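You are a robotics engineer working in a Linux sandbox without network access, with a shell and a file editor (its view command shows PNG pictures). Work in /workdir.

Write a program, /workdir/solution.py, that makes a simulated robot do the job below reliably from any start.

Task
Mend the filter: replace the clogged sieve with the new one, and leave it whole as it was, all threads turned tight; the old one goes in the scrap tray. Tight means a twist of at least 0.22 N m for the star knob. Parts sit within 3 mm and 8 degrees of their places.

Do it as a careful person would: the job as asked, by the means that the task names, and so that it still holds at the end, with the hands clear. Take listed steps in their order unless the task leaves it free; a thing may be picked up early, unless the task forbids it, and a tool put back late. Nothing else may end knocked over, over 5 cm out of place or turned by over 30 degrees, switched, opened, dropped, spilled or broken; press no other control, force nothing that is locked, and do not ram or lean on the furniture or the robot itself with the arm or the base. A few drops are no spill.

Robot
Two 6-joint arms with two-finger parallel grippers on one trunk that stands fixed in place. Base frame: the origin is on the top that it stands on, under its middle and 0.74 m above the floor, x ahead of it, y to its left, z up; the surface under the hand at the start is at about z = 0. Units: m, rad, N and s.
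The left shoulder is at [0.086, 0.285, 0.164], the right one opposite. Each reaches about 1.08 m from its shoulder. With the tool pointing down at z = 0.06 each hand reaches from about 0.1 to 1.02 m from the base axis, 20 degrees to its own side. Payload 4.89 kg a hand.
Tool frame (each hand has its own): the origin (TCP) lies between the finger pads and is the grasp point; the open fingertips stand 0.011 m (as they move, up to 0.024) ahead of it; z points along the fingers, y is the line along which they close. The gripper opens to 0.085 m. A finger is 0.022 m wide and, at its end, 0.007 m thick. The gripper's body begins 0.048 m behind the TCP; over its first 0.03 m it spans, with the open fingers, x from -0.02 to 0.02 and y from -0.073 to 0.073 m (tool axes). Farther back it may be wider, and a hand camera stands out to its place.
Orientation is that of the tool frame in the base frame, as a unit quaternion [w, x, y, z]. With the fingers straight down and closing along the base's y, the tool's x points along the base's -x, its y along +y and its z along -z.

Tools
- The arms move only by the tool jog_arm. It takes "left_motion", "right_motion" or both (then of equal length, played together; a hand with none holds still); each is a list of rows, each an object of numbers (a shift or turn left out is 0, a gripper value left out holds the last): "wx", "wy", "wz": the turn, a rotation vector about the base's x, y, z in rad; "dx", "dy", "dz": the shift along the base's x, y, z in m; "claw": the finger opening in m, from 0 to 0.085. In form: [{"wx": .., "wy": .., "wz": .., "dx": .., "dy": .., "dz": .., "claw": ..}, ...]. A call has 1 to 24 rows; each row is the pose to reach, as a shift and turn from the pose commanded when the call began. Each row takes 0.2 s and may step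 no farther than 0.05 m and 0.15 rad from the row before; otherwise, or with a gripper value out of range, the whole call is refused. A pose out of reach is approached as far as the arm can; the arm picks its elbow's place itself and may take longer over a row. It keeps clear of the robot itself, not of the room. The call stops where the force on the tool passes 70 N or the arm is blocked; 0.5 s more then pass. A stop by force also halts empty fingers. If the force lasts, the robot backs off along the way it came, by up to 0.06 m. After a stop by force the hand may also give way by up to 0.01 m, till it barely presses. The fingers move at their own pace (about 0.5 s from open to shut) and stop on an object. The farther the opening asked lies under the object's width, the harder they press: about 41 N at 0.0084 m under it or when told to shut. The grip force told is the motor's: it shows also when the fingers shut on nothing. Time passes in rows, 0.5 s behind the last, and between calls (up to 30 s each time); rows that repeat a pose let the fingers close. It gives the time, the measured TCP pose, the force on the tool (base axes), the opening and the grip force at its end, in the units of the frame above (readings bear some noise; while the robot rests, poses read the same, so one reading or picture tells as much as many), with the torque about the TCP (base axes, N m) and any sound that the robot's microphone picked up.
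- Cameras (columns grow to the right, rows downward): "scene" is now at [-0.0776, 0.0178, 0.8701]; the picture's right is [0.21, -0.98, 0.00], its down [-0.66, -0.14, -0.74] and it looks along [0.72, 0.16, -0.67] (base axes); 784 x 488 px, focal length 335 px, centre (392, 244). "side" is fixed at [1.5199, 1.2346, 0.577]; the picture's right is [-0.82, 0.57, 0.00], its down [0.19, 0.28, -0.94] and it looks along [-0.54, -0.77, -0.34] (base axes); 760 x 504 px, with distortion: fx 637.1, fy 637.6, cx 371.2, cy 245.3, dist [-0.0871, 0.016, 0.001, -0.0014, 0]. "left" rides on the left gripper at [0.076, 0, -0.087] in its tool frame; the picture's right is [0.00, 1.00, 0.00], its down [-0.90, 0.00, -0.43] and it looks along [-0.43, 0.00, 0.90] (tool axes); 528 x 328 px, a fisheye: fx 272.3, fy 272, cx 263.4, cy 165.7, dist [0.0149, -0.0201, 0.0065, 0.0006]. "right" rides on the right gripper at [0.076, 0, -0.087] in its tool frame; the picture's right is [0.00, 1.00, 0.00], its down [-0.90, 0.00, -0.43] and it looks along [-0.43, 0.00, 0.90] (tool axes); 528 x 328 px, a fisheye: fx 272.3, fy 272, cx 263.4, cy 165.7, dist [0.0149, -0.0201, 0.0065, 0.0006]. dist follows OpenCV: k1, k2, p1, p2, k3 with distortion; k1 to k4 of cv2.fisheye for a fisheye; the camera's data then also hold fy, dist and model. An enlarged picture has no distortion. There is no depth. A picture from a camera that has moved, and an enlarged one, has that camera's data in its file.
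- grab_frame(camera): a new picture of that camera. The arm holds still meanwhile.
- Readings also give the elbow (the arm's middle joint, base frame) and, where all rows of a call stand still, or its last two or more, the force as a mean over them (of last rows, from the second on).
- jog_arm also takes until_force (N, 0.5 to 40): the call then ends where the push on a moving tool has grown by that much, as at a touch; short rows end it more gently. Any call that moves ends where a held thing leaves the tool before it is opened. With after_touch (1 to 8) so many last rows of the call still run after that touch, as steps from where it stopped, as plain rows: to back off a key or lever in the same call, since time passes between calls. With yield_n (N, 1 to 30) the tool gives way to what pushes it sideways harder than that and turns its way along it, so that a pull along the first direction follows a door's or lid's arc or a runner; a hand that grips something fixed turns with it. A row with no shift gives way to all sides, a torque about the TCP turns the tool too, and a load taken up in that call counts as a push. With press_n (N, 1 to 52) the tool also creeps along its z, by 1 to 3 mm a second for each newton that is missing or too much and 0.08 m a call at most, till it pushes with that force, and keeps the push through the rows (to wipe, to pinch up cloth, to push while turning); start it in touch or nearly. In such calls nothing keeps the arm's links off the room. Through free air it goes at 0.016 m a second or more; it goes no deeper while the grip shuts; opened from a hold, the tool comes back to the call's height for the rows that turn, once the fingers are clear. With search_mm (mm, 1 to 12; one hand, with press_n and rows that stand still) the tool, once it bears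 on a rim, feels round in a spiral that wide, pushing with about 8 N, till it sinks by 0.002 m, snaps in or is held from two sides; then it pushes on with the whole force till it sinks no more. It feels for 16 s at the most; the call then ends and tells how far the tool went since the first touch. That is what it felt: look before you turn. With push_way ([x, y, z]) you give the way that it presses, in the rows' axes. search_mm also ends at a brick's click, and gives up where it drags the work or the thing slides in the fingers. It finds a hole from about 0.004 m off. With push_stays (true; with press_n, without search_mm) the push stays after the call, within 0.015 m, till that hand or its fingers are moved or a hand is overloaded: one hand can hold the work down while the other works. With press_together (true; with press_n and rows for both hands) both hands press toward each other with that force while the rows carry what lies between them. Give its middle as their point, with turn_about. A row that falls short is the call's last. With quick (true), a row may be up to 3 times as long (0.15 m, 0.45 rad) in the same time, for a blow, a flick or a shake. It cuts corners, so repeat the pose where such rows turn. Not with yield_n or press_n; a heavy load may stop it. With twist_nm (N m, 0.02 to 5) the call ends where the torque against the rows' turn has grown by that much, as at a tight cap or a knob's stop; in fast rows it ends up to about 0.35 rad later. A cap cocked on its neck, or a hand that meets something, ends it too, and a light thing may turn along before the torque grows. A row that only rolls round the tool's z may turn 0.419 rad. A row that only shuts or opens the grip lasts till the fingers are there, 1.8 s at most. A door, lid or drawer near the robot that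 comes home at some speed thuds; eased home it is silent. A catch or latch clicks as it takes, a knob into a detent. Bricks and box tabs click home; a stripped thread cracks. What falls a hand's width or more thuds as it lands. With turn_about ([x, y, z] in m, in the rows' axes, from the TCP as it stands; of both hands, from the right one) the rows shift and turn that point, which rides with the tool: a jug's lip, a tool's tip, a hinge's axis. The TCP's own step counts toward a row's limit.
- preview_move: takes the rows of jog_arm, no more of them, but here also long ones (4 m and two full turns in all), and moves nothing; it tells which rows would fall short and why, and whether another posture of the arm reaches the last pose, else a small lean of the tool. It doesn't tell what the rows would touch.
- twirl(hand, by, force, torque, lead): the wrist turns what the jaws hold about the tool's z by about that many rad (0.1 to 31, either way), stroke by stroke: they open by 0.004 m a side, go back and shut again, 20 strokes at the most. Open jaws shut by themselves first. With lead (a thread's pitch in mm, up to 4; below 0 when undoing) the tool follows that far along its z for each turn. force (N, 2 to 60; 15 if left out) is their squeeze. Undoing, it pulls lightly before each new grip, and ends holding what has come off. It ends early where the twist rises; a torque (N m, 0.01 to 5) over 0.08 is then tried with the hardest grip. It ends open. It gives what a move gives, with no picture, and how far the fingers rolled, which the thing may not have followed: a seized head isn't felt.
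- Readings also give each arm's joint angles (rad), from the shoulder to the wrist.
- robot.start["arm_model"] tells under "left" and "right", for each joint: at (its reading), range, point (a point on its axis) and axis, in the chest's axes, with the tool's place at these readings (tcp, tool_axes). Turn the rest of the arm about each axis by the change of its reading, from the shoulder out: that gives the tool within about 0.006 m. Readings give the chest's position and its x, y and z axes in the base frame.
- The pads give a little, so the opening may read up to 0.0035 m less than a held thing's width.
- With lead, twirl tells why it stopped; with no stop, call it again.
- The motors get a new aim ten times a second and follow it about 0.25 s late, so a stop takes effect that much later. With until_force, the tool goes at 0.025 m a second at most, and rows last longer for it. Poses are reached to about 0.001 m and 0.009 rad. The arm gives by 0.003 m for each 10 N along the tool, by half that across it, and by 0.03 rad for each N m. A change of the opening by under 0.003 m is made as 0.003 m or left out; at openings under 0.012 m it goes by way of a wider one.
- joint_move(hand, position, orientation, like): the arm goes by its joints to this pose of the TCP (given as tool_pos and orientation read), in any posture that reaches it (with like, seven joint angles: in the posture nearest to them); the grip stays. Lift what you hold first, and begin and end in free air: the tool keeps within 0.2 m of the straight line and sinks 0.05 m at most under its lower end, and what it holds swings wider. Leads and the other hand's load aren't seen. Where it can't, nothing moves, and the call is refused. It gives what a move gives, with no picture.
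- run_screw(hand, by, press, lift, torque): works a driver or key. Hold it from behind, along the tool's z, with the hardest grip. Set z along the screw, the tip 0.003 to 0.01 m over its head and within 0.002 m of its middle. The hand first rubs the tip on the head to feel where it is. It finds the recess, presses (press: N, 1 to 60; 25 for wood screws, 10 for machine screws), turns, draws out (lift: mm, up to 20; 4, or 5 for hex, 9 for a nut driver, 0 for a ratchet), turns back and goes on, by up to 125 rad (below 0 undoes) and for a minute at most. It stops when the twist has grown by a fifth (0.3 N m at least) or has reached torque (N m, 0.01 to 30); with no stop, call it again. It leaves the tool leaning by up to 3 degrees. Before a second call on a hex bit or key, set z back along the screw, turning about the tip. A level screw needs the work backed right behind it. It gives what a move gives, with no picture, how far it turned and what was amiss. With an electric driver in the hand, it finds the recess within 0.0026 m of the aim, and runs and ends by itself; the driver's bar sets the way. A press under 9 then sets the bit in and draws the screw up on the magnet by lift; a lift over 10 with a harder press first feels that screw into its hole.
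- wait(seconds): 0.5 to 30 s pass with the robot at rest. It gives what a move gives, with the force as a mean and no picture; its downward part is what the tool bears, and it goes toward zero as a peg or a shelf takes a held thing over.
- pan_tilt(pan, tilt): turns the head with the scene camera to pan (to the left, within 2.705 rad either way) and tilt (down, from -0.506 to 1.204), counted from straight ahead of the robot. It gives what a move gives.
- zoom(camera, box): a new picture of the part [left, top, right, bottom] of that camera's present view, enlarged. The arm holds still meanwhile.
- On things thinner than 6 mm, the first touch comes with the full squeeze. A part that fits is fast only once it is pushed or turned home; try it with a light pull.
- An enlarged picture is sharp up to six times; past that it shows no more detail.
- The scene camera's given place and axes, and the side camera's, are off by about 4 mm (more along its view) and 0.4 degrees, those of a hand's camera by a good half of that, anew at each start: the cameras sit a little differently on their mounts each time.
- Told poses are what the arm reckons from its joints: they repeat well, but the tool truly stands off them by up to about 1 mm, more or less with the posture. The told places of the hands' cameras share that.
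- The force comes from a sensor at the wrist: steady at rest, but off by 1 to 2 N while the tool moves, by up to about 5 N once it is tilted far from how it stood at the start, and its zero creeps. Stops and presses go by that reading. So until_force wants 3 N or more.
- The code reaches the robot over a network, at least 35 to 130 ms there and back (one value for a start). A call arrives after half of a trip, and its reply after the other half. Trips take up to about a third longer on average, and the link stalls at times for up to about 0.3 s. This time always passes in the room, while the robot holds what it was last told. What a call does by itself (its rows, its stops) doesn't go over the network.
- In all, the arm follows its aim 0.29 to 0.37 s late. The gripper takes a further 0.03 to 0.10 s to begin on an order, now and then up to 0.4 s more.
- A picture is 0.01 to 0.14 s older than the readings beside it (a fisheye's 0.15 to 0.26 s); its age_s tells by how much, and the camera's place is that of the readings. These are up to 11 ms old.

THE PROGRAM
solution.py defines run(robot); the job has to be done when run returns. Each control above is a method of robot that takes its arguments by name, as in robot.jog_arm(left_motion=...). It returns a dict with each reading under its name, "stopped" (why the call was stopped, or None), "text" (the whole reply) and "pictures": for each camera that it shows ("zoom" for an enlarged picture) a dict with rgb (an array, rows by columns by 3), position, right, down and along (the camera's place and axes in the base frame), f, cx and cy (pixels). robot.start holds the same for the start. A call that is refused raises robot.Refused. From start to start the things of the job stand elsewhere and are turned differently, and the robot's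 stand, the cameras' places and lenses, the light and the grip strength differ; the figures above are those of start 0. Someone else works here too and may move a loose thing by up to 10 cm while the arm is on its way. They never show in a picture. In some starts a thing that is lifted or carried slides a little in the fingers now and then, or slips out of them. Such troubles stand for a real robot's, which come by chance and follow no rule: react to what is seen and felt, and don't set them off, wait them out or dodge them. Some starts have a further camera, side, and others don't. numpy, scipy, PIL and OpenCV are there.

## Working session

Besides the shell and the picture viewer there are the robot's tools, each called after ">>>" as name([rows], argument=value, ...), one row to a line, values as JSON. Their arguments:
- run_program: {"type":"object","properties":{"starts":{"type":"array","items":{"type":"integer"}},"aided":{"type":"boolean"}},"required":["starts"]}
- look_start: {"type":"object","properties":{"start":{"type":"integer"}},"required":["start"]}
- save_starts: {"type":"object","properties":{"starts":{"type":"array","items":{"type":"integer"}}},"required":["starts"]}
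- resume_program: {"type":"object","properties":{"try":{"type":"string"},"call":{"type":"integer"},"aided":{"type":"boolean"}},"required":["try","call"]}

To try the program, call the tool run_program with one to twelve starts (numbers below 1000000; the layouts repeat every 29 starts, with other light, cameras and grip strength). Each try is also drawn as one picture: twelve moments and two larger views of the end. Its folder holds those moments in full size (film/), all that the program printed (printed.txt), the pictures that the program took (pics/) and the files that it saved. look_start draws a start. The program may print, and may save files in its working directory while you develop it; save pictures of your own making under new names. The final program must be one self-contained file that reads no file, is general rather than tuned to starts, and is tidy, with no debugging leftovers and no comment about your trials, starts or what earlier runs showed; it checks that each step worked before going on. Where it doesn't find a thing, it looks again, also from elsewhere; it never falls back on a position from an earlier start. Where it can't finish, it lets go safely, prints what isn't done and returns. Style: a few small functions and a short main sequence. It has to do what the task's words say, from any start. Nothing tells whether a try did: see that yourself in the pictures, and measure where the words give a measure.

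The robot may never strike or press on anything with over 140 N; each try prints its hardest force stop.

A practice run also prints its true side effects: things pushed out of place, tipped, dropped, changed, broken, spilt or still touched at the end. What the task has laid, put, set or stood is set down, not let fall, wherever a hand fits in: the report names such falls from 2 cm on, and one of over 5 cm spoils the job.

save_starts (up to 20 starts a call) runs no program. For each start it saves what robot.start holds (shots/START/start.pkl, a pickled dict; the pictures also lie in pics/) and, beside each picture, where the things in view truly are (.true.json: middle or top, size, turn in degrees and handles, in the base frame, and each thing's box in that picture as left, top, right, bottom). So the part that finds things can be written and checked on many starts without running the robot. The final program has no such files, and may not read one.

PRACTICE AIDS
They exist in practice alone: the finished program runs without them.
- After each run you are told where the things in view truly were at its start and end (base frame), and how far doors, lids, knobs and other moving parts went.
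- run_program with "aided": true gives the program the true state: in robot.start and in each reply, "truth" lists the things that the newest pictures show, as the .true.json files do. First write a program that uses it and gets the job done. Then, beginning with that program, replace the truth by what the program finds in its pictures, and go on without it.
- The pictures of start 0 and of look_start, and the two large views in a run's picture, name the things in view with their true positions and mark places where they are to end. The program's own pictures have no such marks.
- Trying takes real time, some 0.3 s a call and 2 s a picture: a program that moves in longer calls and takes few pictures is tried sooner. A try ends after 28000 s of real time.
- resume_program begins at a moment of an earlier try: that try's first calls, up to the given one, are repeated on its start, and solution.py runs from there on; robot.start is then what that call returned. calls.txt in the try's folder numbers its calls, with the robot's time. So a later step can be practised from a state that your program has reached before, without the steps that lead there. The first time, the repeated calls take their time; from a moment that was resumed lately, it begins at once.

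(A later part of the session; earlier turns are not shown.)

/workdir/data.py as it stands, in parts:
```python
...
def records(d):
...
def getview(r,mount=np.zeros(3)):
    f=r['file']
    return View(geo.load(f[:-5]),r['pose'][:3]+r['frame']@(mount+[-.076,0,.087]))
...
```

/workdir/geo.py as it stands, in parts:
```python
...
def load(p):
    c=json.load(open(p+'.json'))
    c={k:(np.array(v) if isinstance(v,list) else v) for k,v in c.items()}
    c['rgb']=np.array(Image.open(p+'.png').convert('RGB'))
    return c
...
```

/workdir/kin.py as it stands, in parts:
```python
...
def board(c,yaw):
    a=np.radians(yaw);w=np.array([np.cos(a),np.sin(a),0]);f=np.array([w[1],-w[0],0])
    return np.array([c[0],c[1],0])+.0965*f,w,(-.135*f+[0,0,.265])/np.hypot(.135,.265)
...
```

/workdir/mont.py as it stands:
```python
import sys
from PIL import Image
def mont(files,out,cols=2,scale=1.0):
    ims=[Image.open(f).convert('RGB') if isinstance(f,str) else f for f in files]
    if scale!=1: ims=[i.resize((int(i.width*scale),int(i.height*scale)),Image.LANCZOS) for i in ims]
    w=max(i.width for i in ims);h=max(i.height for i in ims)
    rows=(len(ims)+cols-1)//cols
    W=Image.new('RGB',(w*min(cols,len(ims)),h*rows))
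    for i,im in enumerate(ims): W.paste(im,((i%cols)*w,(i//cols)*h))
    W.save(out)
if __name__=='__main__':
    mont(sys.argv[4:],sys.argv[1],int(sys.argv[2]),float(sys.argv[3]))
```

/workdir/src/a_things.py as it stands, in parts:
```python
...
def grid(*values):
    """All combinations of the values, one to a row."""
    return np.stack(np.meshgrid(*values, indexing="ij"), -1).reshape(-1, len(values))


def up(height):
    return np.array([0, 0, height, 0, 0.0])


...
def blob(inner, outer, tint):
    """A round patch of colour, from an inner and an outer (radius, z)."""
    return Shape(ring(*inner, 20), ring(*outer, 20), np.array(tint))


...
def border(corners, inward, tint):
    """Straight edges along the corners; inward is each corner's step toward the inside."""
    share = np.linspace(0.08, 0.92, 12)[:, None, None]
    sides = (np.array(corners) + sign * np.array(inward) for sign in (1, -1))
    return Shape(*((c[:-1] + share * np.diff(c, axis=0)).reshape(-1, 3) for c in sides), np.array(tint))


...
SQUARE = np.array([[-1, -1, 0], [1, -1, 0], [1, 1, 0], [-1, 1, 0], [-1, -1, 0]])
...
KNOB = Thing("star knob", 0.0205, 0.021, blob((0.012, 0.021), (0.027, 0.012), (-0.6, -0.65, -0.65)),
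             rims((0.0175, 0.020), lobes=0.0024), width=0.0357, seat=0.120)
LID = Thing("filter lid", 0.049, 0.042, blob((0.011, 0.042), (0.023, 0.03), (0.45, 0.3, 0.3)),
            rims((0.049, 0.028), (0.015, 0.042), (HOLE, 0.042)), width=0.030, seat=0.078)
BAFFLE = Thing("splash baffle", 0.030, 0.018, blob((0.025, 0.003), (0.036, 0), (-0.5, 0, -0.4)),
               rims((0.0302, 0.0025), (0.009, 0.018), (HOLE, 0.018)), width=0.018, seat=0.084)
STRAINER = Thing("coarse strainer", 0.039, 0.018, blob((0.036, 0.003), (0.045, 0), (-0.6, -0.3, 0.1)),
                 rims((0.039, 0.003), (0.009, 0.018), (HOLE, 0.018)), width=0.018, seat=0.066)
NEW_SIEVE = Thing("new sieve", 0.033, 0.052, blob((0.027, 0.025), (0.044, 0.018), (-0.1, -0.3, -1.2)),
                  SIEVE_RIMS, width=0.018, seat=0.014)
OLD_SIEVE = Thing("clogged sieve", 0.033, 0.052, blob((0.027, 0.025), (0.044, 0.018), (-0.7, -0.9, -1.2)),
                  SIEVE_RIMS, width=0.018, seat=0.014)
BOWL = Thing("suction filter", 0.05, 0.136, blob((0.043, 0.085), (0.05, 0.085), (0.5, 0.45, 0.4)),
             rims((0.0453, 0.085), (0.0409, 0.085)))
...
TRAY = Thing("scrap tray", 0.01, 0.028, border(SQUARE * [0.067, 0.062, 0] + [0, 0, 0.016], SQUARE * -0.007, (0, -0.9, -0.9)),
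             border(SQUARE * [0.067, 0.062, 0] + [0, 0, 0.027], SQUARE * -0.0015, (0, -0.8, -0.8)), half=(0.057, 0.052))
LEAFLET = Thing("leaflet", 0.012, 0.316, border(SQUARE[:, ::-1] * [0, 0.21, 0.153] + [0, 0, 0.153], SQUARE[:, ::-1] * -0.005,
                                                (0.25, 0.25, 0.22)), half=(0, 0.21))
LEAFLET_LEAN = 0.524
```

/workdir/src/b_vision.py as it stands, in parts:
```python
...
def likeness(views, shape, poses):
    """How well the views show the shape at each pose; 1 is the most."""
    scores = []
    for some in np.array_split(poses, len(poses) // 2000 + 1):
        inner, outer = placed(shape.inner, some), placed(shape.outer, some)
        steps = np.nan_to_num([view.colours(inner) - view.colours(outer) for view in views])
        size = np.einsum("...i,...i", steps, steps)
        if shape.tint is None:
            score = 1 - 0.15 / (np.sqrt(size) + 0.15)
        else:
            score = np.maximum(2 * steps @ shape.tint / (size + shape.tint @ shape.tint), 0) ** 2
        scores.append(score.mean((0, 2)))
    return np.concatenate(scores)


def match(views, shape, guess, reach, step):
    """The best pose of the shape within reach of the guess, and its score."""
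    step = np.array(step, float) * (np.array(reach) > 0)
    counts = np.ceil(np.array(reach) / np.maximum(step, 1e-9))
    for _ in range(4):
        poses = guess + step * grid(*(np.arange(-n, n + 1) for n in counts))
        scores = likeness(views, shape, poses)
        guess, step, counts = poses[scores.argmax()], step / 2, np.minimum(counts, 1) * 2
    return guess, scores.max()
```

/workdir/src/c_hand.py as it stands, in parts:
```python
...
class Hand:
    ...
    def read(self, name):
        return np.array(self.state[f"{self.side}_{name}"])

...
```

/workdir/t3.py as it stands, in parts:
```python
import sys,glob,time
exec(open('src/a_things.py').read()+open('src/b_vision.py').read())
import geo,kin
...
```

```bash
cd /workdir && python3 - <<'E'
s=open('src/b_vision.py').read()
s=s.replace("scores.append(score.mean((0, 2)))","scores.append(np.sort(score.mean(2), 0)[-2:].mean(0))")
s=s.replace('"""How well the views show the shape at each pose; 1 is the most."""','"""How well the best two views show the shape at each pose; 1 is the most."""')
i=s.index('def match(')
s=s[:i]+'''def match(views, shape, guess, aside, rise=0.0, turn=0.0):
    """The best pose of the shape within these reaches of the guess, and its score."""
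    step = 0.7 * np.linalg.norm((shape.inner - shape.outer)[0]) * np.array([1, 1, 2, 1 / np.abs(shape.outer[:, 1]).max(), 1])
    counts = np.ceil([aside, aside, rise, turn, 0] / step)
    for _ in range(4):
        poses = guess + step * grid(*(np.arange(-n, n + 1) for n in counts))
        scores = likeness(views, shape, poses)
        guess, step, counts = poses[scores.argmax()], step / 2, np.minimum(counts, 1) * 2
    return guess, scores.max()
'''
open('src/b_vision.py','w').write(s)
E
cat > t9.py <<'E'
from data import *
import collections,kin
M=pickle.load(open('mounts.pkl','rb'));S=collections.defaultdict(list)
ORDER=[OLD_SIEVE,NEW_SIEVE,STRAINER,BAFFLE,LID,KNOB]
for d in sorted(glob.glob('runs/011_*')):
    R=records(d);m=M[d]
    for r in R:
        if r['side']!='left':continue
        v=getview(r,m);th=r['th']
        if r['kind']=='held':
            g=np.array([*(r['pose'][:3]-[0,0,th.height+.016]),r['pose'][3],0]);q,t=match([v],th.fine,g,.005,.009)
            b=[x for x in R if x['n']==r['n'] and x['kind']=='measure'][0];p=match([v],b['th'].fine,b['T'],.003)[0]
            e=(q-r['T']-(p-b['T']))[:3]@r['frame']*1000;S['held rel',th.name].append([*e,t])
            S['held wrong',th.name].append([match([v],th.fine,g+[.014,0,0,0,0],.005,.009)[1]])
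        elif th in(BOWL,LID) and r['pose'][2]<.255 and r['pose'][2]>.2:
            ax=np.array(r['truth']['suction filter']['centre'][:2])
            on=[p for p in ORDER if p.name in r['truth'] and np.linalg.norm(r['truth'][p.name]['centre'][:2]-ax)<.004 and p.name!=r['load']]
            if KNOB in on or (not on and r['load'] is None):continue
            for p in ORDER[1:]:
                top=on and (on[-1] is p or (p is NEW_SIEVE and on[-1] is OLD_SIEVE))
                if top or p.name==r['load']:
                    q,t=match([v],p.fine,np.array([*ax,p.seat+.004,0,0]),.002,.01,.53*(p is KNOB))
                    S['seat',(on[-1] if top else p).name,bool(top)].append([(q[2]-p.seat)*1000,t,match([v],p.rough,q,0)[1]])
        elif th is TRAY:
            for a in(.063,.065,.067,.069):
                sh=border(SQUARE*[a,a-.005,0]+[0,0,.027],SQUARE*-.002,(0,-.9,-.9));q,t=match([v],sh,r['T'],.01,0,.1);S['tray',a].append([*(q-r['T'])[:2]*1000,t])
    V=pickle.load(open(d+'/recs.pkl','rb'));V=[x for x in V if x['kind']=='view'][:3]
    for x,f in zip(V,[f for f in sorted(glob.glob(d+'/pics/*.json')) if '/000_' not in f]):x['file']=f
    tr=V[2]['truth'];V=[getview(x) for x in V]
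    P=grid(np.arange(.5,1.1,.005),np.arange(-.25,.7,.005),[0],[0],[0])
    for n,sh,z in(('star knob',KNOB.rough,.12),('new sieve',NEW_SIEVE.rough,0),('scrap tray',blob((.048,.015),(.098,.01),(0,-1,-1)),0)):
        T=tr[n].get('top',tr[n].get('centre'))[:2];L=likeness(V,sh,P+up(z));e=np.linalg.norm(P[:,:2]-T,axis=1)
        S['over',n].append([e[L.argmax()]*1000,L.max(),L[e>.05].max()])
    for p in (KNOB,LID,BAFFLE,STRAINER,OLD_SIEVE): S['absent',p.name].append([likeness(V,p.rough,P).max()])
    t=tr['leaflet'];T=np.array([*kin.board(t['centre'],t['yaw'])[0],np.radians(t['yaw']-90),LEAFLET_LEAN]);t0=time.time()
    q,t=match(V,LEAFLET.rough,np.array([.67,.22,0,0,LEAFLET_LEAN]),.22,0,.5);S['leaf'].append([*(q-T)[[0,1,3]]*1000,t,time.time()-t0])
for k,v in S.items(): v=np.array(v);print(k,len(v),'min',v.min(0),'max',v.max(0))
E
python3 t9.py
```

```text
('seat', 'filter lid', True) 15 min [-0.55  0.66  0.85] max [1.73 0.72 0.99]
('seat', 'splash baffle', True) 16 min [0.68 0.61 0.  ] max [2.78 0.68 0.09]
('seat', 'coarse strainer', True) 16 min [-3.88  0.59  0.34] max [17.65  0.63  0.72]
('seat', 'clogged sieve', True) 10 min [0.5  0.67 0.58] max [2.08 0.75 0.61]
('tray', 0.063) 10 min [-0.91 -1.83  0.61] max [1.83 1.83 0.76]
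('tray', 0.065) 10 min [-1.37 -2.29  0.56] max [0.91 1.37 0.68]
('tray', 0.067) 10 min [-4.11 -5.03  0.4 ] max [0.91 0.91 0.52]
('tray', 0.069) 10 min [-7.77 -7.77  0.37] max [-1.83 -2.74  0.48]
('seat', 'new sieve', False) 9 min [6.63 0.31 0.2 ] max [17.65  0.39  0.43]
('held rel', 'new sieve') 9 min [-0.37 -0.67  0.22  0.71] max [1.47 1.6  1.55 0.77]
('held wrong', 'new sieve') 9 min [0.41] max [0.51]
('seat', 'new sieve', True) 9 min [1.2  0.7  0.68] max [2.77 0.77 0.81]
('seat', 'coarse strainer', False) 9 min [-9.65  0.59  0.19] max [13.45  0.64  0.27]
('held rel', 'coarse strainer') 9 min [-0.59 -0.64  0.67  0.69] max [0.99 1.33 1.85 0.74]
('held wrong', 'coarse strainer') 9 min [0.42] max [0.54]
('seat', 'splash baffle', False) 6 min [14.15  0.55  0.08] max [17.65  0.59  0.25]
('held rel', 'splash baffle') 6 min [-0.25 -0.12  0.02  0.68] max [1.53 0.74 1.05 0.74]
('held wrong', 'splash baffle') 6 min [0.38] max [0.49]
('seat', 'filter lid', False) 6 min [-5.45  0.37  0.  ] max [4.   0.38 0.  ]
('held rel', 'filter lid') 6 min [-0.33 -0.71  0.68  0.6 ] max [1.03 1.55 1.55 0.67]
('held wrong', 'filter lid') 6 min [0.35] max [0.4]
('seat', 'star knob', False) 5 min [-7.38  0.21  0.  ] max [-4.05  0.28  0.  ]
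('held rel', 'star knob') 5 min [ 5.73 -0.36 -5.06  0.72] max [ 6.61  1.1  -3.13  0.82]
('held wrong', 'star knob') 5 min [0.34] max [0.46]
('over', 'star knob') 12 min [5.   0.74 0.56] max [10.    0.86  0.68]
('over', 'new sieve') 12 min [5.83 0.66 0.35] max [21.02  0.71  0.37]
('over', 'scrap tray') 12 min [3.   0.7  0.36] max [17.03  0.81  0.45]
('absent', 'star knob') 12 min [0.66] max [0.8]
('absent', 'filter lid') 12 min [0.51] max [0.66]
('absent', 'splash baffle') 12 min [0.38] max [0.44]
('absent', 'coarse strainer') 12 min [0.21] max [0.25]
('absent', 'clogged sieve') 12 min [0.51] max [0.63]
leaf 12 min [ -2.76  -6.33 -10.48   0.66   1.02] max [ 3.72  4.69 15.87  0.78  1.32]
```

```bash
cd /workdir && ls && wc -l src/* && cat src/a_things.py src/b_vision.py
```

```text
data.py
devlib.py
e1.py
geo.py
kin.py
maps.py
mock.py
mont.py
mounts.pkl
pics
runs
shots
solution.py
src
start0
summ.py
t1.py
t2.py
t3.py
t4.py
t5.py
t6.py
t7.py
t8.py
t9.py
view
   97 src/a_things.py
   51 src/b_vision.py
  109 src/c_hand.py
   75 src/d_bench.py
   23 src/dev_aided.py
   37 src/dev_log.py
  259 src/e_job.py
  651 total
"""Replaces the clogged sieve of the suction filter and puts the filter together again.

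A pose is [x, y, z, yaw, lean] in the base frame: a lean about the own y axis, then a yaw.
A thing's origin is the middle of its foot. A hand's is its TCP, with z up along the wrist
and the fingers closing along y.
"""
from collections import namedtuple

import cv2
import numpy as np
from scipy.spatial.transform import Rotation


class Setback(Exception):
    """A step did not work."""


def axes(poses):
    """The rotation matrices of poses."""
    return Rotation.from_euler("ZY", np.asarray(poses)[..., 3:] * [1, -1]).as_matrix()


def placed(points, poses):
    """Where a body's points lie when it stands at each of the poses."""
    return poses[:, None, :3] + points @ axes(poses).transpose(0, 2, 1)


def grid(*values):
    """All combinations of the values, one to a row."""
    return np.stack(np.meshgrid(*values, indexing="ij"), -1).reshape(-1, len(values))


def up(height):
    return np.array([0, 0, height, 0, 0.0])


# ---------------------------------------------------------------- the things

# Pairs of points on both sides of a thing's edges, and the step in log colour between them.
Shape = namedtuple("Shape", "inner outer tint")


def ring(radius, z, count=60, lobes=0.0):
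    angle = np.arange(count) * 2 * np.pi / count
    radius = radius + lobes * np.cos(6 * angle)
    return np.c_[radius * np.cos(angle), radius * np.sin(angle), np.full(count, z)]


def blob(inner, outer, tint):
    """A round patch of colour, from an inner and an outer (radius, z)."""
    return Shape(ring(*inner, 20), ring(*outer, 20), np.array(tint))


def rims(*circles, lobes=0.0):
    """The sharp edges of a thing, each as (radius, z)."""
    inner, outer = (np.vstack([ring(r + side, z, lobes=lobes) for r, z in circles]) for side in (-0.0005, 0.0005))
    return Shape(inner, outer, None)


def border(corners, inward, tint):
    """Straight edges along the corners; inward is each corner's step toward the inside."""
    share = np.linspace(0.08, 0.92, 12)[:, None, None]
    sides = (np.array(corners) + sign * np.array(inward) for sign in (1, -1))
    return Shape(*((c[:-1] + share * np.diff(c, axis=0)).reshape(-1, 3) for c in sides), np.array(tint))


class Thing:
    """A box with rounded corners; parts also have a width to grip and a seat on the stud."""

    def __init__(self, name, radius, height, rough, fine=None, half=(0, 0), width=None, seat=None):
        self.name, self.radius, self.height, self.half = name, radius, height, half
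        self.rough, self.fine, self.width, self.seat = rough, fine, width, seat


SQUARE = np.array([[-1, -1, 0], [1, -1, 0], [1, 1, 0], [-1, 1, 0], [-1, -1, 0]])
HOLE = 0.0046
SIEVE_RIMS = rims((0.0332, 0.036), (0.0298, 0.0365), (0.0091, 0.052), (HOLE, 0.052))
KNOB = Thing("star knob", 0.0205, 0.021, blob((0.012, 0.021), (0.027, 0.012), (-0.6, -0.65, -0.65)),
             rims((0.0175, 0.020), lobes=0.0024), width=0.0357, seat=0.120)
LID = Thing("filter lid", 0.049, 0.042, blob((0.011, 0.042), (0.023, 0.03), (0.45, 0.3, 0.3)),
            rims((0.049, 0.028), (0.015, 0.042), (HOLE, 0.042)), width=0.030, seat=0.078)
BAFFLE = Thing("splash baffle", 0.030, 0.018, blob((0.025, 0.003), (0.036, 0), (-0.5, 0, -0.4)),
               rims((0.0302, 0.0025), (0.009, 0.018), (HOLE, 0.018)), width=0.018, seat=0.084)
STRAINER = Thing("coarse strainer", 0.039, 0.018, blob((0.036, 0.003), (0.045, 0), (-0.6, -0.3, 0.1)),
                 rims((0.039, 0.003), (0.009, 0.018), (HOLE, 0.018)), width=0.018, seat=0.066)
NEW_SIEVE = Thing("new sieve", 0.033, 0.052, blob((0.027, 0.025), (0.044, 0.018), (-0.1, -0.3, -1.2)),
                  SIEVE_RIMS, width=0.018, seat=0.014)
OLD_SIEVE = Thing("clogged sieve", 0.033, 0.052, blob((0.027, 0.025), (0.044, 0.018), (-0.7, -0.9, -1.2)),
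                  SIEVE_RIMS, width=0.018, seat=0.014)
BOWL = Thing("suction filter", 0.05, 0.136, blob((0.043, 0.085), (0.05, 0.085), (0.5, 0.45, 0.4)),
             rims((0.0453, 0.085), (0.0409, 0.085)))
BASE = Thing("filter base", 0.095, 0.05, None)
TRAY = Thing("scrap tray", 0.01, 0.028, border(SQUARE * [0.067, 0.062, 0] + [0, 0, 0.016], SQUARE * -0.007, (0, -0.9, -0.9)),
             border(SQUARE * [0.067, 0.062, 0] + [0, 0, 0.027], SQUARE * -0.0015, (0, -0.8, -0.8)), half=(0.057, 0.052))
LEAFLET = Thing("leaflet", 0.012, 0.316, border(SQUARE[:, ::-1] * [0, 0.21, 0.153] + [0, 0, 0.153], SQUARE[:, ::-1] * -0.005,
                                                (0.25, 0.25, 0.22)), half=(0, 0.21))
LEAFLET_LEAN = 0.524


# ---------------------------------------------------------------- seeing

class View:
    """A picture in which the colours at points of the room can be looked up."""

    def __init__(self, picture, origin):
        self.picture, self.origin = picture, origin
        self.axes = np.array([picture["right"], picture["down"], picture["along"]])
        self.image = np.log(cv2.GaussianBlur(np.float32(picture["rgb"]), (0, 0), 0.7) + 20)

    def colours(self, points):
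        """Log colours at an array of points; nan outside the picture."""
        lens = self.picture
        x, y, z = np.moveaxis(np.float32((points - self.origin) @ self.axes.T), -1, 0)
        if lens.get("model") == "fisheye":
            aside = np.hypot(x, y) + 1e-9
            angle = np.arctan2(aside, z)
            scale = angle * np.polyval([*lens["dist"][::-1], 1], angle ** 2) / aside
        else:
            scale = 1 / np.maximum(z, 1e-3)
        column = np.float32(lens["cx"] + lens["f"] * scale * x)
        row = np.float32(lens["cy"] + lens.get("fy", lens["f"]) * scale * y)
        return cv2.remap(self.image, column, row, cv2.INTER_LINEAR, borderValue=(np.nan,) * 3)


def likeness(views, shape, poses):
    """How well the best two views show the shape at each pose; 1 is the most."""
    scores = []
    for some in np.array_split(poses, len(poses) // 2000 + 1):
        inner, outer = placed(shape.inner, some), placed(shape.outer, some)
        steps = np.nan_to_num([view.colours(inner) - view.colours(outer) for view in views])
        size = np.einsum("...i,...i", steps, steps)
        if shape.tint is None:
            score = 1 - 0.15 / (np.sqrt(size) + 0.15)
        else:
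            score = np.maximum(2 * steps @ shape.tint / (size + shape.tint @ shape.tint), 0) ** 2
        scores.append(np.sort(score.mean(2), 0)[-2:].mean(0))
    return np.concatenate(scores)


def match(views, shape, guess, aside, rise=0.0, turn=0.0):
    """The best pose of the shape within these reaches of the guess, and its score."""
    step = 0.7 * np.linalg.norm((shape.inner - shape.outer)[0]) * np.array([1, 1, 2, 1 / np.abs(shape.outer[:, 1]).max(), 1])
    counts = np.ceil([aside, aside, rise, turn, 0] / step)
    for _ in range(4):
        poses = guess + step * grid(*(np.arange(-n, n + 1) for n in counts))
        scores = likeness(views, shape, poses)
        guess, step, counts = poses[scores.argmax()], step / 2, np.minimum(counts, 1) * 2
    return guess, scores.max()
```

```bash
cd /workdir && cat src/c_hand.py src/d_bench.py
```

```text
# ---------------------------------------------------------------- the arms

DOWN = np.diag([-1.0, 1, -1])
ZOOM_BOX = [128, 0, 400, 272]
# Balls round the gripper, its camera and its wrist: x, y, z in the hand's frame, radius.
GRIPPER = np.array([[0, 0, z, 0.042] for z in np.arange(0.10, 0.27, 0.032)]
                   + [[-0.076, 0, 0.087, 0.028], [-0.045, 0, 0.1, 0.025], [0.045, 0, 0.105, 0.028], [0, 0, 0.06, 0.03]]
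                   + [[0, s * y, z, r] for s in (-1, 1) for y, z, r in ((0.045, 0.05, 0.024), (0.035, 0.02, 0.02), (0.022, -0.008, 0.014))])


class Hand:
    """One arm with its gripper and camera."""

    def __init__(self, robot, side):
        self.robot, self.side, self.state = robot, side, robot.start
        self.sign = 1 if side == "left" else -1
        self.shoulder = np.array([0.06, 0.42 * self.sign, 0.164])
        self.mount = np.zeros(3)
        self.load = None

    def read(self, name):
        return np.array(self.state[f"{self.side}_{name}"])

    @property
    def frame(self):
        return Rotation.from_quat(np.roll(self.read("orientation"), -1)).as_matrix() @ DOWN

    @property
    def pose(self):
        frame, joints = self.frame, self.read("joint angles")
        yaw = np.arctan2(-frame[0, 1], frame[1, 1])
        yaw += 2 * np.pi * np.round((self.sign * (joints[6] - joints[0]) - yaw) / (2 * np.pi))
        return np.array([*self.read("tool_pos"), yaw, np.arcsin(frame[2, 0])])

    def body(self, poses):
        """Centres and radii of balls round the arm at each pose, and its slack to the joints' limits."""
        frames = axes(poses)
        wrist = poses[:, :3] + 0.242 * frames[:, :, 2]
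        x, y, _ = (wrist - self.shoulder).T
        heading = np.arctan2(y, x) + self.sign * np.arcsin(0.134 / np.maximum(np.hypot(x, y), 0.14))
        ahead = np.c_[np.cos(heading), np.sin(heading), 0 * x]
        out = self.sign * np.cross([0, 0, 1], ahead)
        link = self.sign * np.cross(out, frames[:, :, 2])
        knuckle = wrist - 0.1 * link / np.linalg.norm(link, axis=1, keepdims=True)
        far, high = np.sum((knuckle - self.shoulder) * ahead, 1), knuckle[:, 2] - self.shoulder[2]
        span = np.hypot(far, high)
        rise = np.arctan2(high, far) + np.arccos(np.minimum((span ** 2 + 0.425 ** 2 - 0.392 ** 2) / (0.85 * span), 1))
        elbow = self.shoulder + 0.425 * (np.cos(rise)[:, None] * ahead + np.outer(np.sin(rise), [0, 0, 1]))
        limbs = [(self.shoulder - 0.138 * out, elbow - 0.138 * out, 0.055, 10), (elbow - 0.147 * out, elbow, 0.058, 5),
                 (elbow, knuckle + 0.127 * out, 0.04, 12), (knuckle + 0.147 * out, knuckle, 0.042, 5), (knuckle, wrist, 0.042, 4)]
        centres = [np.linspace(a, b, count, axis=1) for a, b, _, count in limbs] + [placed(GRIPPER[:, :3], poses)]
        radii = [np.full(count, radius) for *_, radius, count in limbs] + [GRIPPER[:, 3]]
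        slack = np.minimum(2 * (0.815 - span), 0.1 * (2.95 - np.abs(poses[:, 3] - heading)))
        return np.concatenate(centres, 1), np.concatenate(radii), slack

    def jog(self, rows, **options):
        self.state = self.robot.jog_arm(**{f"{self.side}_motion": rows}, **options)
        return self.state["stopped"]

    def move(self, goal, step=0.04, **options):
        """Goes straight to a pose; tells why it stopped, if it did."""
        for _ in range(6):
            start = self.pose
            way = goal - start
            count = np.ceil(max(np.linalg.norm(way[:3]) / step, np.linalg.norm(way[3:]) / 0.11, 0.1))
            poses = start + np.outer(np.arange(1, min(count, 24) + 1) / count, way)
            turns = Rotation.from_matrix(axes(poses) @ self.frame.T).as_rotvec()
            rows = np.c_[poses[:, :3] - start[:3], turns].tolist()
            stop = self.jog([dict(zip(("dx", "dy", "dz", "wx", "wy", "wz"), row)) for row in rows], **options)
            if stop or count <= 24:
                break
        if self.load and not self.holds(self.load):
            raise Setback(f"the {self.load.name} slipped out")
        return stop

    def go(self, goal, step=0.04):
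        """Moves through free air."""
        stop = self.move(goal, step)
        if stop or np.linalg.norm(self.pose[:3] - goal[:3]) > 0.01:
            raise Setback(f"the {self.side} arm fell short: {stop}")

    def settle(self, goal):
        """Takes out what is left of the way to a pose."""
        for _ in range(3):
            if np.linalg.norm(self.pose[:3] - goal[:3]) > 0.0005:
                self.go(goal)

    def lower(self, goal, beyond=0.0):
        """Feels its way down to a pose, and a little beyond; tells how far above it the hand stopped."""
        if not self.move(goal + up(0.006 * (beyond > 0)), 0.005, until_force=4) and beyond:
            self.move(goal - up(beyond), 0.0015, until_force=3)
        return self.pose[2] - goal[2]

    def claw(self, gap):
        self.load = None
        self.jog([{"claw": gap}])

    def holds(self, part):
        return -0.003 < self.read("finger_gap") - part.width < 0.006

    def view(self, zoom=True):
        self.jog([{}])
        if zoom:
            picture = self.robot.zoom(camera=self.side, box=ZOOM_BOX)["pictures"]["zoom"]
        else:
            picture = self.robot.grab_frame(camera=self.side)["pictures"][self.side]
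        return View(picture, self.frame @ self.mount)


# ---------------------------------------------------------------- finding room

MARGIN = 0.02
YAWS = np.radians(np.arange(-160, 161, 20))
LEANS = np.arange(0, 0.71, 0.1)


def distance(points, thing, pose):
    """From each point to the outside of a thing."""
    local = (points - pose[:3]) @ axes(pose)
    aside = np.linalg.norm(np.maximum(np.abs(local[..., :2]) - thing.half, 0), axis=-1) - thing.radius
    above = local[..., 2] - thing.height
    return np.hypot(np.maximum(aside, 0), np.maximum(above, 0)) + np.minimum(np.maximum(aside, above), 0)


def grips(part, feet, yaws, leans):
    """The hand's poses that hold a part standing at each of the feet by its top."""
    ways = grid(np.arange(len(feet)), yaws, leans)
    poses = np.c_[feet[ways[:, 0].astype(int), :3], ways[:, 1:]] + up(part.height)
    poses[:, :3] += axes(poses)[:, :, 2] * (0.012 + 0.008 * poses[:, 4:])
    return poses


def clearance(hand, poses, things):
    """How much room the arm and its load have at each pose, up to the margin."""
    centres, radii, room = hand.body(poses)
    if hand.load:
        part = hand.load
        skirt = np.vstack([ring(part.radius, 0, 12), ring(part.radius / 2, 0, 6)]) - [0, 0, part.height]
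        centres = np.concatenate([centres, placed(np.array([[0, 0, -0.012]]), poses) + skirt], 1)
        radii = np.r_[radii, np.zeros(len(skirt))]
    for thing, pose in things.items():
        if thing is not hand.load:
            room = np.minimum(room, (distance(centres, thing, pose) - radii).min(1))
    return np.minimum(room, MARGIN)


def headroom(hand, poses, things):
    """The clearance on the last stretch down to each pose."""
    return np.min([clearance(hand, poses + up(z), things) for z in (0, 0.025, 0.05)], 0)


def handiest(hand, poses, room):
    """Of the poses with the most room, the one that is nearest and most upright."""
    way = poses - hand.pose
    best = np.argmax(room - 0.01 * np.linalg.norm(way[:, :3], axis=1) - 0.001 * np.abs(way[:, 3]) - 0.03 * poses[:, 4])
    return poses[best], room[best]


def route(hand, goal, things):
    """The corners of a short and clear way to a pose."""
    start, dice = hand.pose, np.random.default_rng(0)
    share = np.linspace(0, 1, 14)[:, None]

    def rooms(ways):
        poses = ways[:, :-1, None] + share * np.diff(ways, axis=1)[:, :, None]
        return clearance(hand, poses.reshape(-1, 5), things).reshape(len(ways), -1)

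    best = np.linspace(start, goal, 4)
    direct = rooms(best[None])[0]
    enough = min(direct[0], direct[-1]) - 0.002
    if direct.min() > enough:
        return [goal]
    for spread in (0.1, 0.1, 0.05, 0.03, 0.02):
        ways = np.repeat(best[None], 80, 0)
        ways[1:, 1:3] += dice.normal(0, spread, (79, 2, 5)) * [1, 1, 1, 5, 0]
        ways[:, 1:3, 2] = np.maximum(ways[:, 1:3, 2], min(start[2], goal[2]))
        room = rooms(ways)
        length = np.linalg.norm(np.diff(ways, axis=1) * [1, 1, 1, 0.1, 0], axis=2).sum(1)
        best = ways[np.argmin(length + 100 * np.maximum(enough - room.min(1), 0) - 20 * room.mean(1))]
    if rooms(best[None]).min() < min(enough, -0.008):
        raise Setback("no clear way for the arm")
    return best[1:]
```

```bash
cd /workdir && cat src/e_job.py src/dev_log.py src/dev_aided.py
```

```text
# ---------------------------------------------------------------- the job

STUD_TOP = 0.134
PITCH = 0.00125
TIGHT = 0.30
LOOKOUTS = np.array([[0.65, 0.52, 0.48, 0, 0], [0.65, 0.25, 0.48, 0, 0], [0.55, 0, 0.48, 0, 0]])
RIGHT_REST = np.array([0.45, -0.45, 0.45, 0, 0])
SPOTS = grid(np.arange(0.5, 1.1, 0.005), np.arange(-0.25, 0.7, 0.005), [0], [0], [0])


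class Job:
    """What is known of the bench, and the steps that work on it."""

    def __init__(self, robot):
        self.robot, self.left, self.right = robot, Hand(robot, "left"), Hand(robot, "right")
        self.at = {}
        self.stack = [OLD_SIEVE, STRAINER, BAFFLE, LID, KNOB]
        self.overview = []

    def others(self, *ignored):
        return {thing: pose for thing, pose in self.at.items() if thing not in ignored}

    def travel(self, hand, goal):
        for corner in route(hand, goal, self.at):
            hand.go(corner)

    def set_filter(self, pose):
        self.at[BOWL] = self.at[BASE] = np.array([*pose[:2], 0, 0, 0])

    def survey(self):
        """Lifts both hands clear and finds the leaflet, the filter, the tray and the new sieve."""
        for hand in (self.right, self.left):
            hand.claw(0)
            hand.go(hand.pose + up(0.48 - hand.pose[2]))
        self.right.go(RIGHT_REST)
        for pose in LOOKOUTS:
            self.left.go(pose)
            self.overview.append(self.left.view(zoom=False))
        self.at[LEAFLET] = self.see_leaflet()
        self.at[TRAY] = self.spot(TRAY, 0)
        self.at[NEW_SIEVE] = self.spot(NEW_SIEVE, 0)
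        self.set_filter(self.spot(KNOB, KNOB.seat))

    def see_leaflet(self):
        return match(self.overview, LEAFLET.rough, np.array([0.67, 0.22, 0, 0, LEAFLET_LEAN]),
                     [0.14, 0.26, 0, 0.5, 0], [0.008, 0.012, 1, 0.05, 1])[0]

    def spot(self, thing, z):
        poses = SPOTS + up(z)
        return poses[likeness(self.overview, thing.rough, poses).argmax()]

    def look(self, hand, thing, guess):
        """Brings the camera over a thing and takes a picture."""
        poses = grid(*(guess[:3, None] + [[0], [0], [min(thing.height, 0.1)]]), YAWS, LEANS)
        poses[:, :3] += axes(poses) @ [0.06, 0, 0.14]
        self.travel(hand, handiest(hand, poses, clearance(hand, poses, self.at))[0])
        return hand.view()

    def measure(self, view, thing, guess):
        rough, score = match([view], thing.rough, guess, [0.03, 0.03, 0, 0, 0], [0.003] * 5)
        return rough

    def calibrate(self):
        for yaw in (np.pi / 2, -np.pi / 2):
            for offset in (0.06, 0):
                pose = self.at[BOWL] + [0, np.sign(yaw) * offset, 0.26, yaw, 0]
                self.travel(self.left, pose)
                self.measure(self.left.view(), *((KNOB, self.at[BOWL] + up(KNOB.seat)) if KNOB in self.stack else (BOWL, self.at[BOWL])))

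    def find_filter(self):
        """Looks where the stud is now; gives the picture."""
        thing = LID if LID in self.stack else BOWL
        view = self.look(self.left, BOWL, self.at[BOWL])
        self.set_filter(self.measure(view, thing, self.at[BOWL] + up(thing.seat or 0)))
        return view

    def find(self, hand, thing):
        """Looks where a thing on the table is now."""
        self.at[thing] = self.measure(self.look(hand, thing, self.at[thing]), thing, self.at[thing])
        return self.at[thing]

    def grasp(self, hand, part, pose, hover, gap):
        """Comes down on a part from above and shuts the fingers on it."""
        hand.claw(gap)
        self.travel(hand, pose + up(hover))
        hand.settle(pose + up(hover))
        if hand.lower(pose) > 0.003:
            raise Setback(f"the hand met something above the {part.name}")
        hand.claw(0)
        if not hand.holds(part):
            raise Setback(f"the fingers missed the {part.name}")
        hand.load = part

    def release(self, hand, gap, height):
        hand.claw(gap)
        hand.go(hand.pose + up(height))

    def best_grip(self, hand, part, leans):
        foot = self.at[part]
        yaws = foot[3] + np.pi / 3 * np.arange(-3, 4) if part is KNOB else YAWS
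        poses = grips(part, foot[None], yaws, leans)
        return handiest(hand, poses, headroom(hand, poses, self.others(part)))

    def pick(self, hand, part, leans=(0,)):
        """Takes a part from the table."""
        self.find(hand, part)
        pose, room = self.best_grip(hand, part, leans)
        self.grasp(hand, part, pose, 0.04, part.width + 0.02)
        hand.go(pose + up(0.05), 0.02)
        del self.at[part]

    def free_spot(self, hand, part):
        """The pose that sets the held part on a bare place where the left hand can take it upright."""
        feet = self.at[BOWL] + grid(np.arange(-0.3, 0.15, 0.012), np.arange(-0.3, 0.365, 0.012), [0], [0], [0])
        gaps = np.min([distance(feet[:, :3] + [0, 0, 0.01], *item) for item in self.at.items()], 0) - part.radius
        feet = feet[gaps > 0.008]
        yaws = YAWS[2::3]
        room = headroom(self.left, grips(part, feet, yaws, [0]), self.at).reshape(len(feet), -1).max(1)
        merit = np.minimum(room, gaps[gaps > 0.008]) - 0.02 * np.linalg.norm(feet - self.at[BOWL], axis=1)
        poses = grips(part, feet, yaws, [hand.pose[4] * (hand.pose[4] > 0.05)])
        room = headroom(hand, poses, self.at) + np.repeat(merit, len(yaws))
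        pose, _ = handiest(hand, poses, room)
        return pose, feet[np.abs(poses - pose).sum(1).argmin() // len(yaws)]

    def set_down(self, hand, pose, foot):
        part = hand.load
        self.travel(hand, pose + up(0.05))
        hand.lower(pose, beyond=0.006)
        self.at[part] = foot
        self.release(hand, part.width + 0.02, 0.045)

    def park(self, hand):
        self.set_down(hand, *self.free_spot(hand, hand.load))

    def within_reach(self, part):
        """Moves a part that the left hand cannot take upright to where it can."""
        if self.best_grip(self.left, part, [0])[1] > 0.002:
            return
        hand = max((self.right, self.left), key=lambda hand: self.best_grip(hand, part, LEANS)[1])
        if hand is self.right:
            self.travel(self.left, LOOKOUTS[0])
        self.pick(hand, part, LEANS)
        self.park(hand)
        if hand is self.right:
            self.travel(hand, RIGHT_REST)

    def over_stud(self, part, z):
        return np.array([*self.at[BOWL][:2], z + part.height + 0.012, self.left.pose[3], 0])

    def take_off(self, part):
        """Lifts the top part of the stack off the stud."""
        hand = self.left
        self.find_filter()
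        pose = self.over_stud(part, part.seat)
        pose[2] = max(pose[2], STUD_TOP - 0.0477)
        self.grasp(hand, part, pose, 0.185 - pose[2], part.width + (0.012 if part is OLD_SIEVE else 0.02))
        hand.go(pose + up(STUD_TOP + 0.02 - part.seat), 0.01)
        self.stack.remove(part)

    def twirl(self, turns, **options):
        hand = self.left
        hand.load = None
        hand.state = self.robot.twirl(hand="left", by=2 * np.pi * turns, lead=1000 * PITCH * np.sign(turns), **options)
        self.knob_z -= hand.state.get("fingers rolled", 0) / (2 * np.pi) * PITCH
        return hand.state["stopped"] or ""

    def grasp_knob(self):
        view = self.find_filter()
        star = self.measure(view, KNOB, self.at[BOWL] + up(self.knob_z))
        pose = self.over_stud(KNOB, self.knob_z)
        pose[:2] = star[:2]
        pose[3] = star[3] + np.pi / 3 * np.round((1.0 - star[3]) / (np.pi / 3))
        self.grasp(self.left, KNOB, pose, 0.04, 0.056)

    def unscrew(self):
        self.knob_z = KNOB.seat
        for _ in range(8):
            self.grasp_knob()
            if "come off" in self.twirl(-2):
                self.left.load = KNOB
                self.left.go(self.over_stud(KNOB, STUD_TOP + 0.02), 0.01)
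                self.stack.remove(KNOB)
                return
            self.left.go(self.left.pose + up(0.04))
        raise Setback("the star knob does not come off")

    def scrap(self):
        """Sets the held sieve into the tray."""
        hand = self.left
        tray = self.find(hand, TRAY)
        shifts = grid([-0.016, -0.008, 0, 0.008, 0.016], [-0.014, -0.007, 0, 0.007, 0.014], [0.004])
        feet = placed(shifts, tray[None])[0]
        poses = grips(OLD_SIEVE, feet, YAWS, [0, 0.07, 0.14]) + up(0.008)
        room = headroom(hand, poses, self.others(TRAY)) - 0.2 * np.repeat(np.linalg.norm(shifts, axis=1), len(poses) // len(feet))
        pose, _ = handiest(hand, poses, room)
        self.set_down(hand, pose, tray + up(0.004))

    def held_foot(self, view, part):
        hand = self.left
        return np.array([0, 0, -part.height - 0.012, 0, 0])

    def thread_on(self, part, depth):
        """Lowers the held part over the stud till its foot is at the depth."""
        hand = self.left
        view = self.find_filter()
        foot = self.held_foot(view, part)
        pose = self.over_stud(part, 0)
        pose[:3] = self.at[BOWL][:3] - axes(pose) @ foot[:3]
        self.travel(hand, pose + up(STUD_TOP + 0.018))
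        hand.go(pose + up(STUD_TOP + 0.004))
        hand.settle(pose + up(STUD_TOP + 0.004))
        goal = pose + up(depth)
        goal[2] = max(goal[2], STUD_TOP - 0.0477)
        if hand.move(pose + up(STUD_TOP - 0.005), 0.0015, until_force=3) or hand.lower(goal, beyond=0.003) > 0.003:
            raise Setback(f"the {part.name} did not go down the stud")
        self.stack.append(part)

    def fit(self, part):
        self.within_reach(part)
        self.pick(self.left, part)
        self.thread_on(part, part.seat)
        self.release(self.left, part.width + (0.012 if part is NEW_SIEVE else 0.02), 0.185 - self.left.pose[2])

    def screw_on(self):
        self.within_reach(KNOB)
        self.pick(self.left, KNOB)
        self.knob_z = 0.1275
        self.thread_on(KNOB, self.knob_z)
        for _ in range(8):
            stop = self.twirl(2, torque=TIGHT)
            self.left.go(self.left.pose + up(0.04))
            if "torque" in stop:
                return
            self.grasp_knob()
        raise Setback("the star knob does not get tight")

    def work(self):
        self.survey()
        self.calibrate()
        self.within_reach(NEW_SIEVE)
        self.unscrew()
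        self.park(self.left)
        for part in (LID, BAFFLE, STRAINER):
            self.take_off(part)
            self.park(self.left)
        self.calibrate()
        self.take_off(OLD_SIEVE)
        self.scrap()
        for part in (NEW_SIEVE, STRAINER, BAFFLE, LID):
            self.fit(part)
        self.screw_on()
        self.find_filter()
        self.travel(self.left, LOOKOUTS[1])


def run(robot):
    Job(robot).work()

# ======== development only
import pickle, sys, traceback, time
np.set_printoptions(precision=4, suppress=True, linewidth=200)
class Proxy:
    def __init__(s, robot):
        s.r = robot; s.start = robot.start; s.Refused = robot.Refused; s.n = 0; s.truth = {}; s.recs = []; s.f = open('log.txt', 'w'); s.t = 0
        s.note(robot.start)
    def note(s, r):
        s.seen = {t['name']: t for t in r.get('truth', [])}
        s.truth.update(s.seen)
    def log(s, *a): print(s.n, '%.0f' % s.t, *a, file=s.f, flush=True)
    def __getattr__(s, name):
        def call(**k):
            r = getattr(s.r, name)(**k); s.n += 1; s.t = r.get('t', s.t)
            if r.get('pictures'): s.note(r)
            if name in ('jog_arm', 'twirl', 'wait'):
                h = 'right' if 'right_motion' in k else 'left'
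                ex = {a: b for a, b in r.items() if a not in ('stopped', 'text', 't', 'pictures', 'truth', 'chest position', 'chest axes', 'head pan, tilt') and not a.startswith(('left_', 'right_')) and 'allow' not in a}
                rv = Rotation.from_matrix(Rotation.from_quat(np.roll(r[h + '_orientation'], -1)).as_matrix() @ DOWN).as_euler('ZYX')
                s.log(name[:3], h[0], len(k.get(h + '_motion', [])), np.array(r[h + '_tool_pos']), rv.round(3), r[h + '_ft_force'], r[h + '_moment'][2], r[h + '_finger_gap'], r['stopped'] or '', ex or '')
            return r
        return call
def traced(cls, names):
    for name in names:
        def wrap(f, name):
            def g(s, *a, **k):
                s.robot.log('>>', name, *[x.name for x in a if isinstance(x, Thing)])
                return f(s, *a, **k)
            return g
        if hasattr(cls, name): setattr(cls, name, wrap(getattr(cls, name), name))
_view = Hand.view
def view(s, *a, **k):
    v = _view(s, *a, **k); v.n = s.robot.n
    s.robot.recs.append(dict(kind='view', n=v.n, side=s.side, pose=s.pose, frame=s.frame, mount=s.mount.copy(), load=s.load and s.load.name, truth=dict(s.robot.truth), seen=list(s.robot.seen), gap=s.read('finger_gap')))
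    return v
Hand.view = view
class Aided(Job):
    def true(s, thing, z=0):
        t = s.robot.truth[thing.name]
        return np.array([*t.get('top', t.get('centre'))[:2], z, np.radians(t['yaw']) * (thing in (TRAY, KNOB)), 0])
    def spot(s, thing, z): return s.true(thing, z)
    def measure(s, view, thing, guess):
        s.robot.recs.append(dict(kind='measure', n=view.n, thing=thing.name, guess=guess))
        t = s.robot.truth[thing.name]; s.robot.log('true', thing.name, t.get('centre'), t['yaw'], t.get('tilt'), 'off', (s.true(thing) - guess)[:2])
        return s.true(thing, guess[2])
    def held_foot(s, view, part):
        t = s.robot.truth[part.name]; h = s.left
        foot = (np.array(t['centre']) - [0, 0, part.height / 2] - h.pose[:3]) @ h.frame
        s.robot.recs.append(dict(kind='held', n=view.n, thing=part.name))
        s.robot.log('held', part.name, foot + [0, 0, part.height + .012], t.get('tilt'))
        return np.array([foot[0], 0, foot[2], 0, 0])
traced(Job, 'survey calibrate within_reach unscrew park take_off scrap fit screw_on pick grasp thread_on set_down find find_filter'.split())
def run(robot):
    p = Proxy(robot); j = Aided(p)
    try:
        j.work(); print('done', p.n, p.t)
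    except Exception as e:
        p.log(traceback.format_exc()); print('FAIL', p.n, repr(e)); j.left.view(False); j.left.view()
    pickle.dump(p.recs, open('recs.pkl', 'wb'))
```

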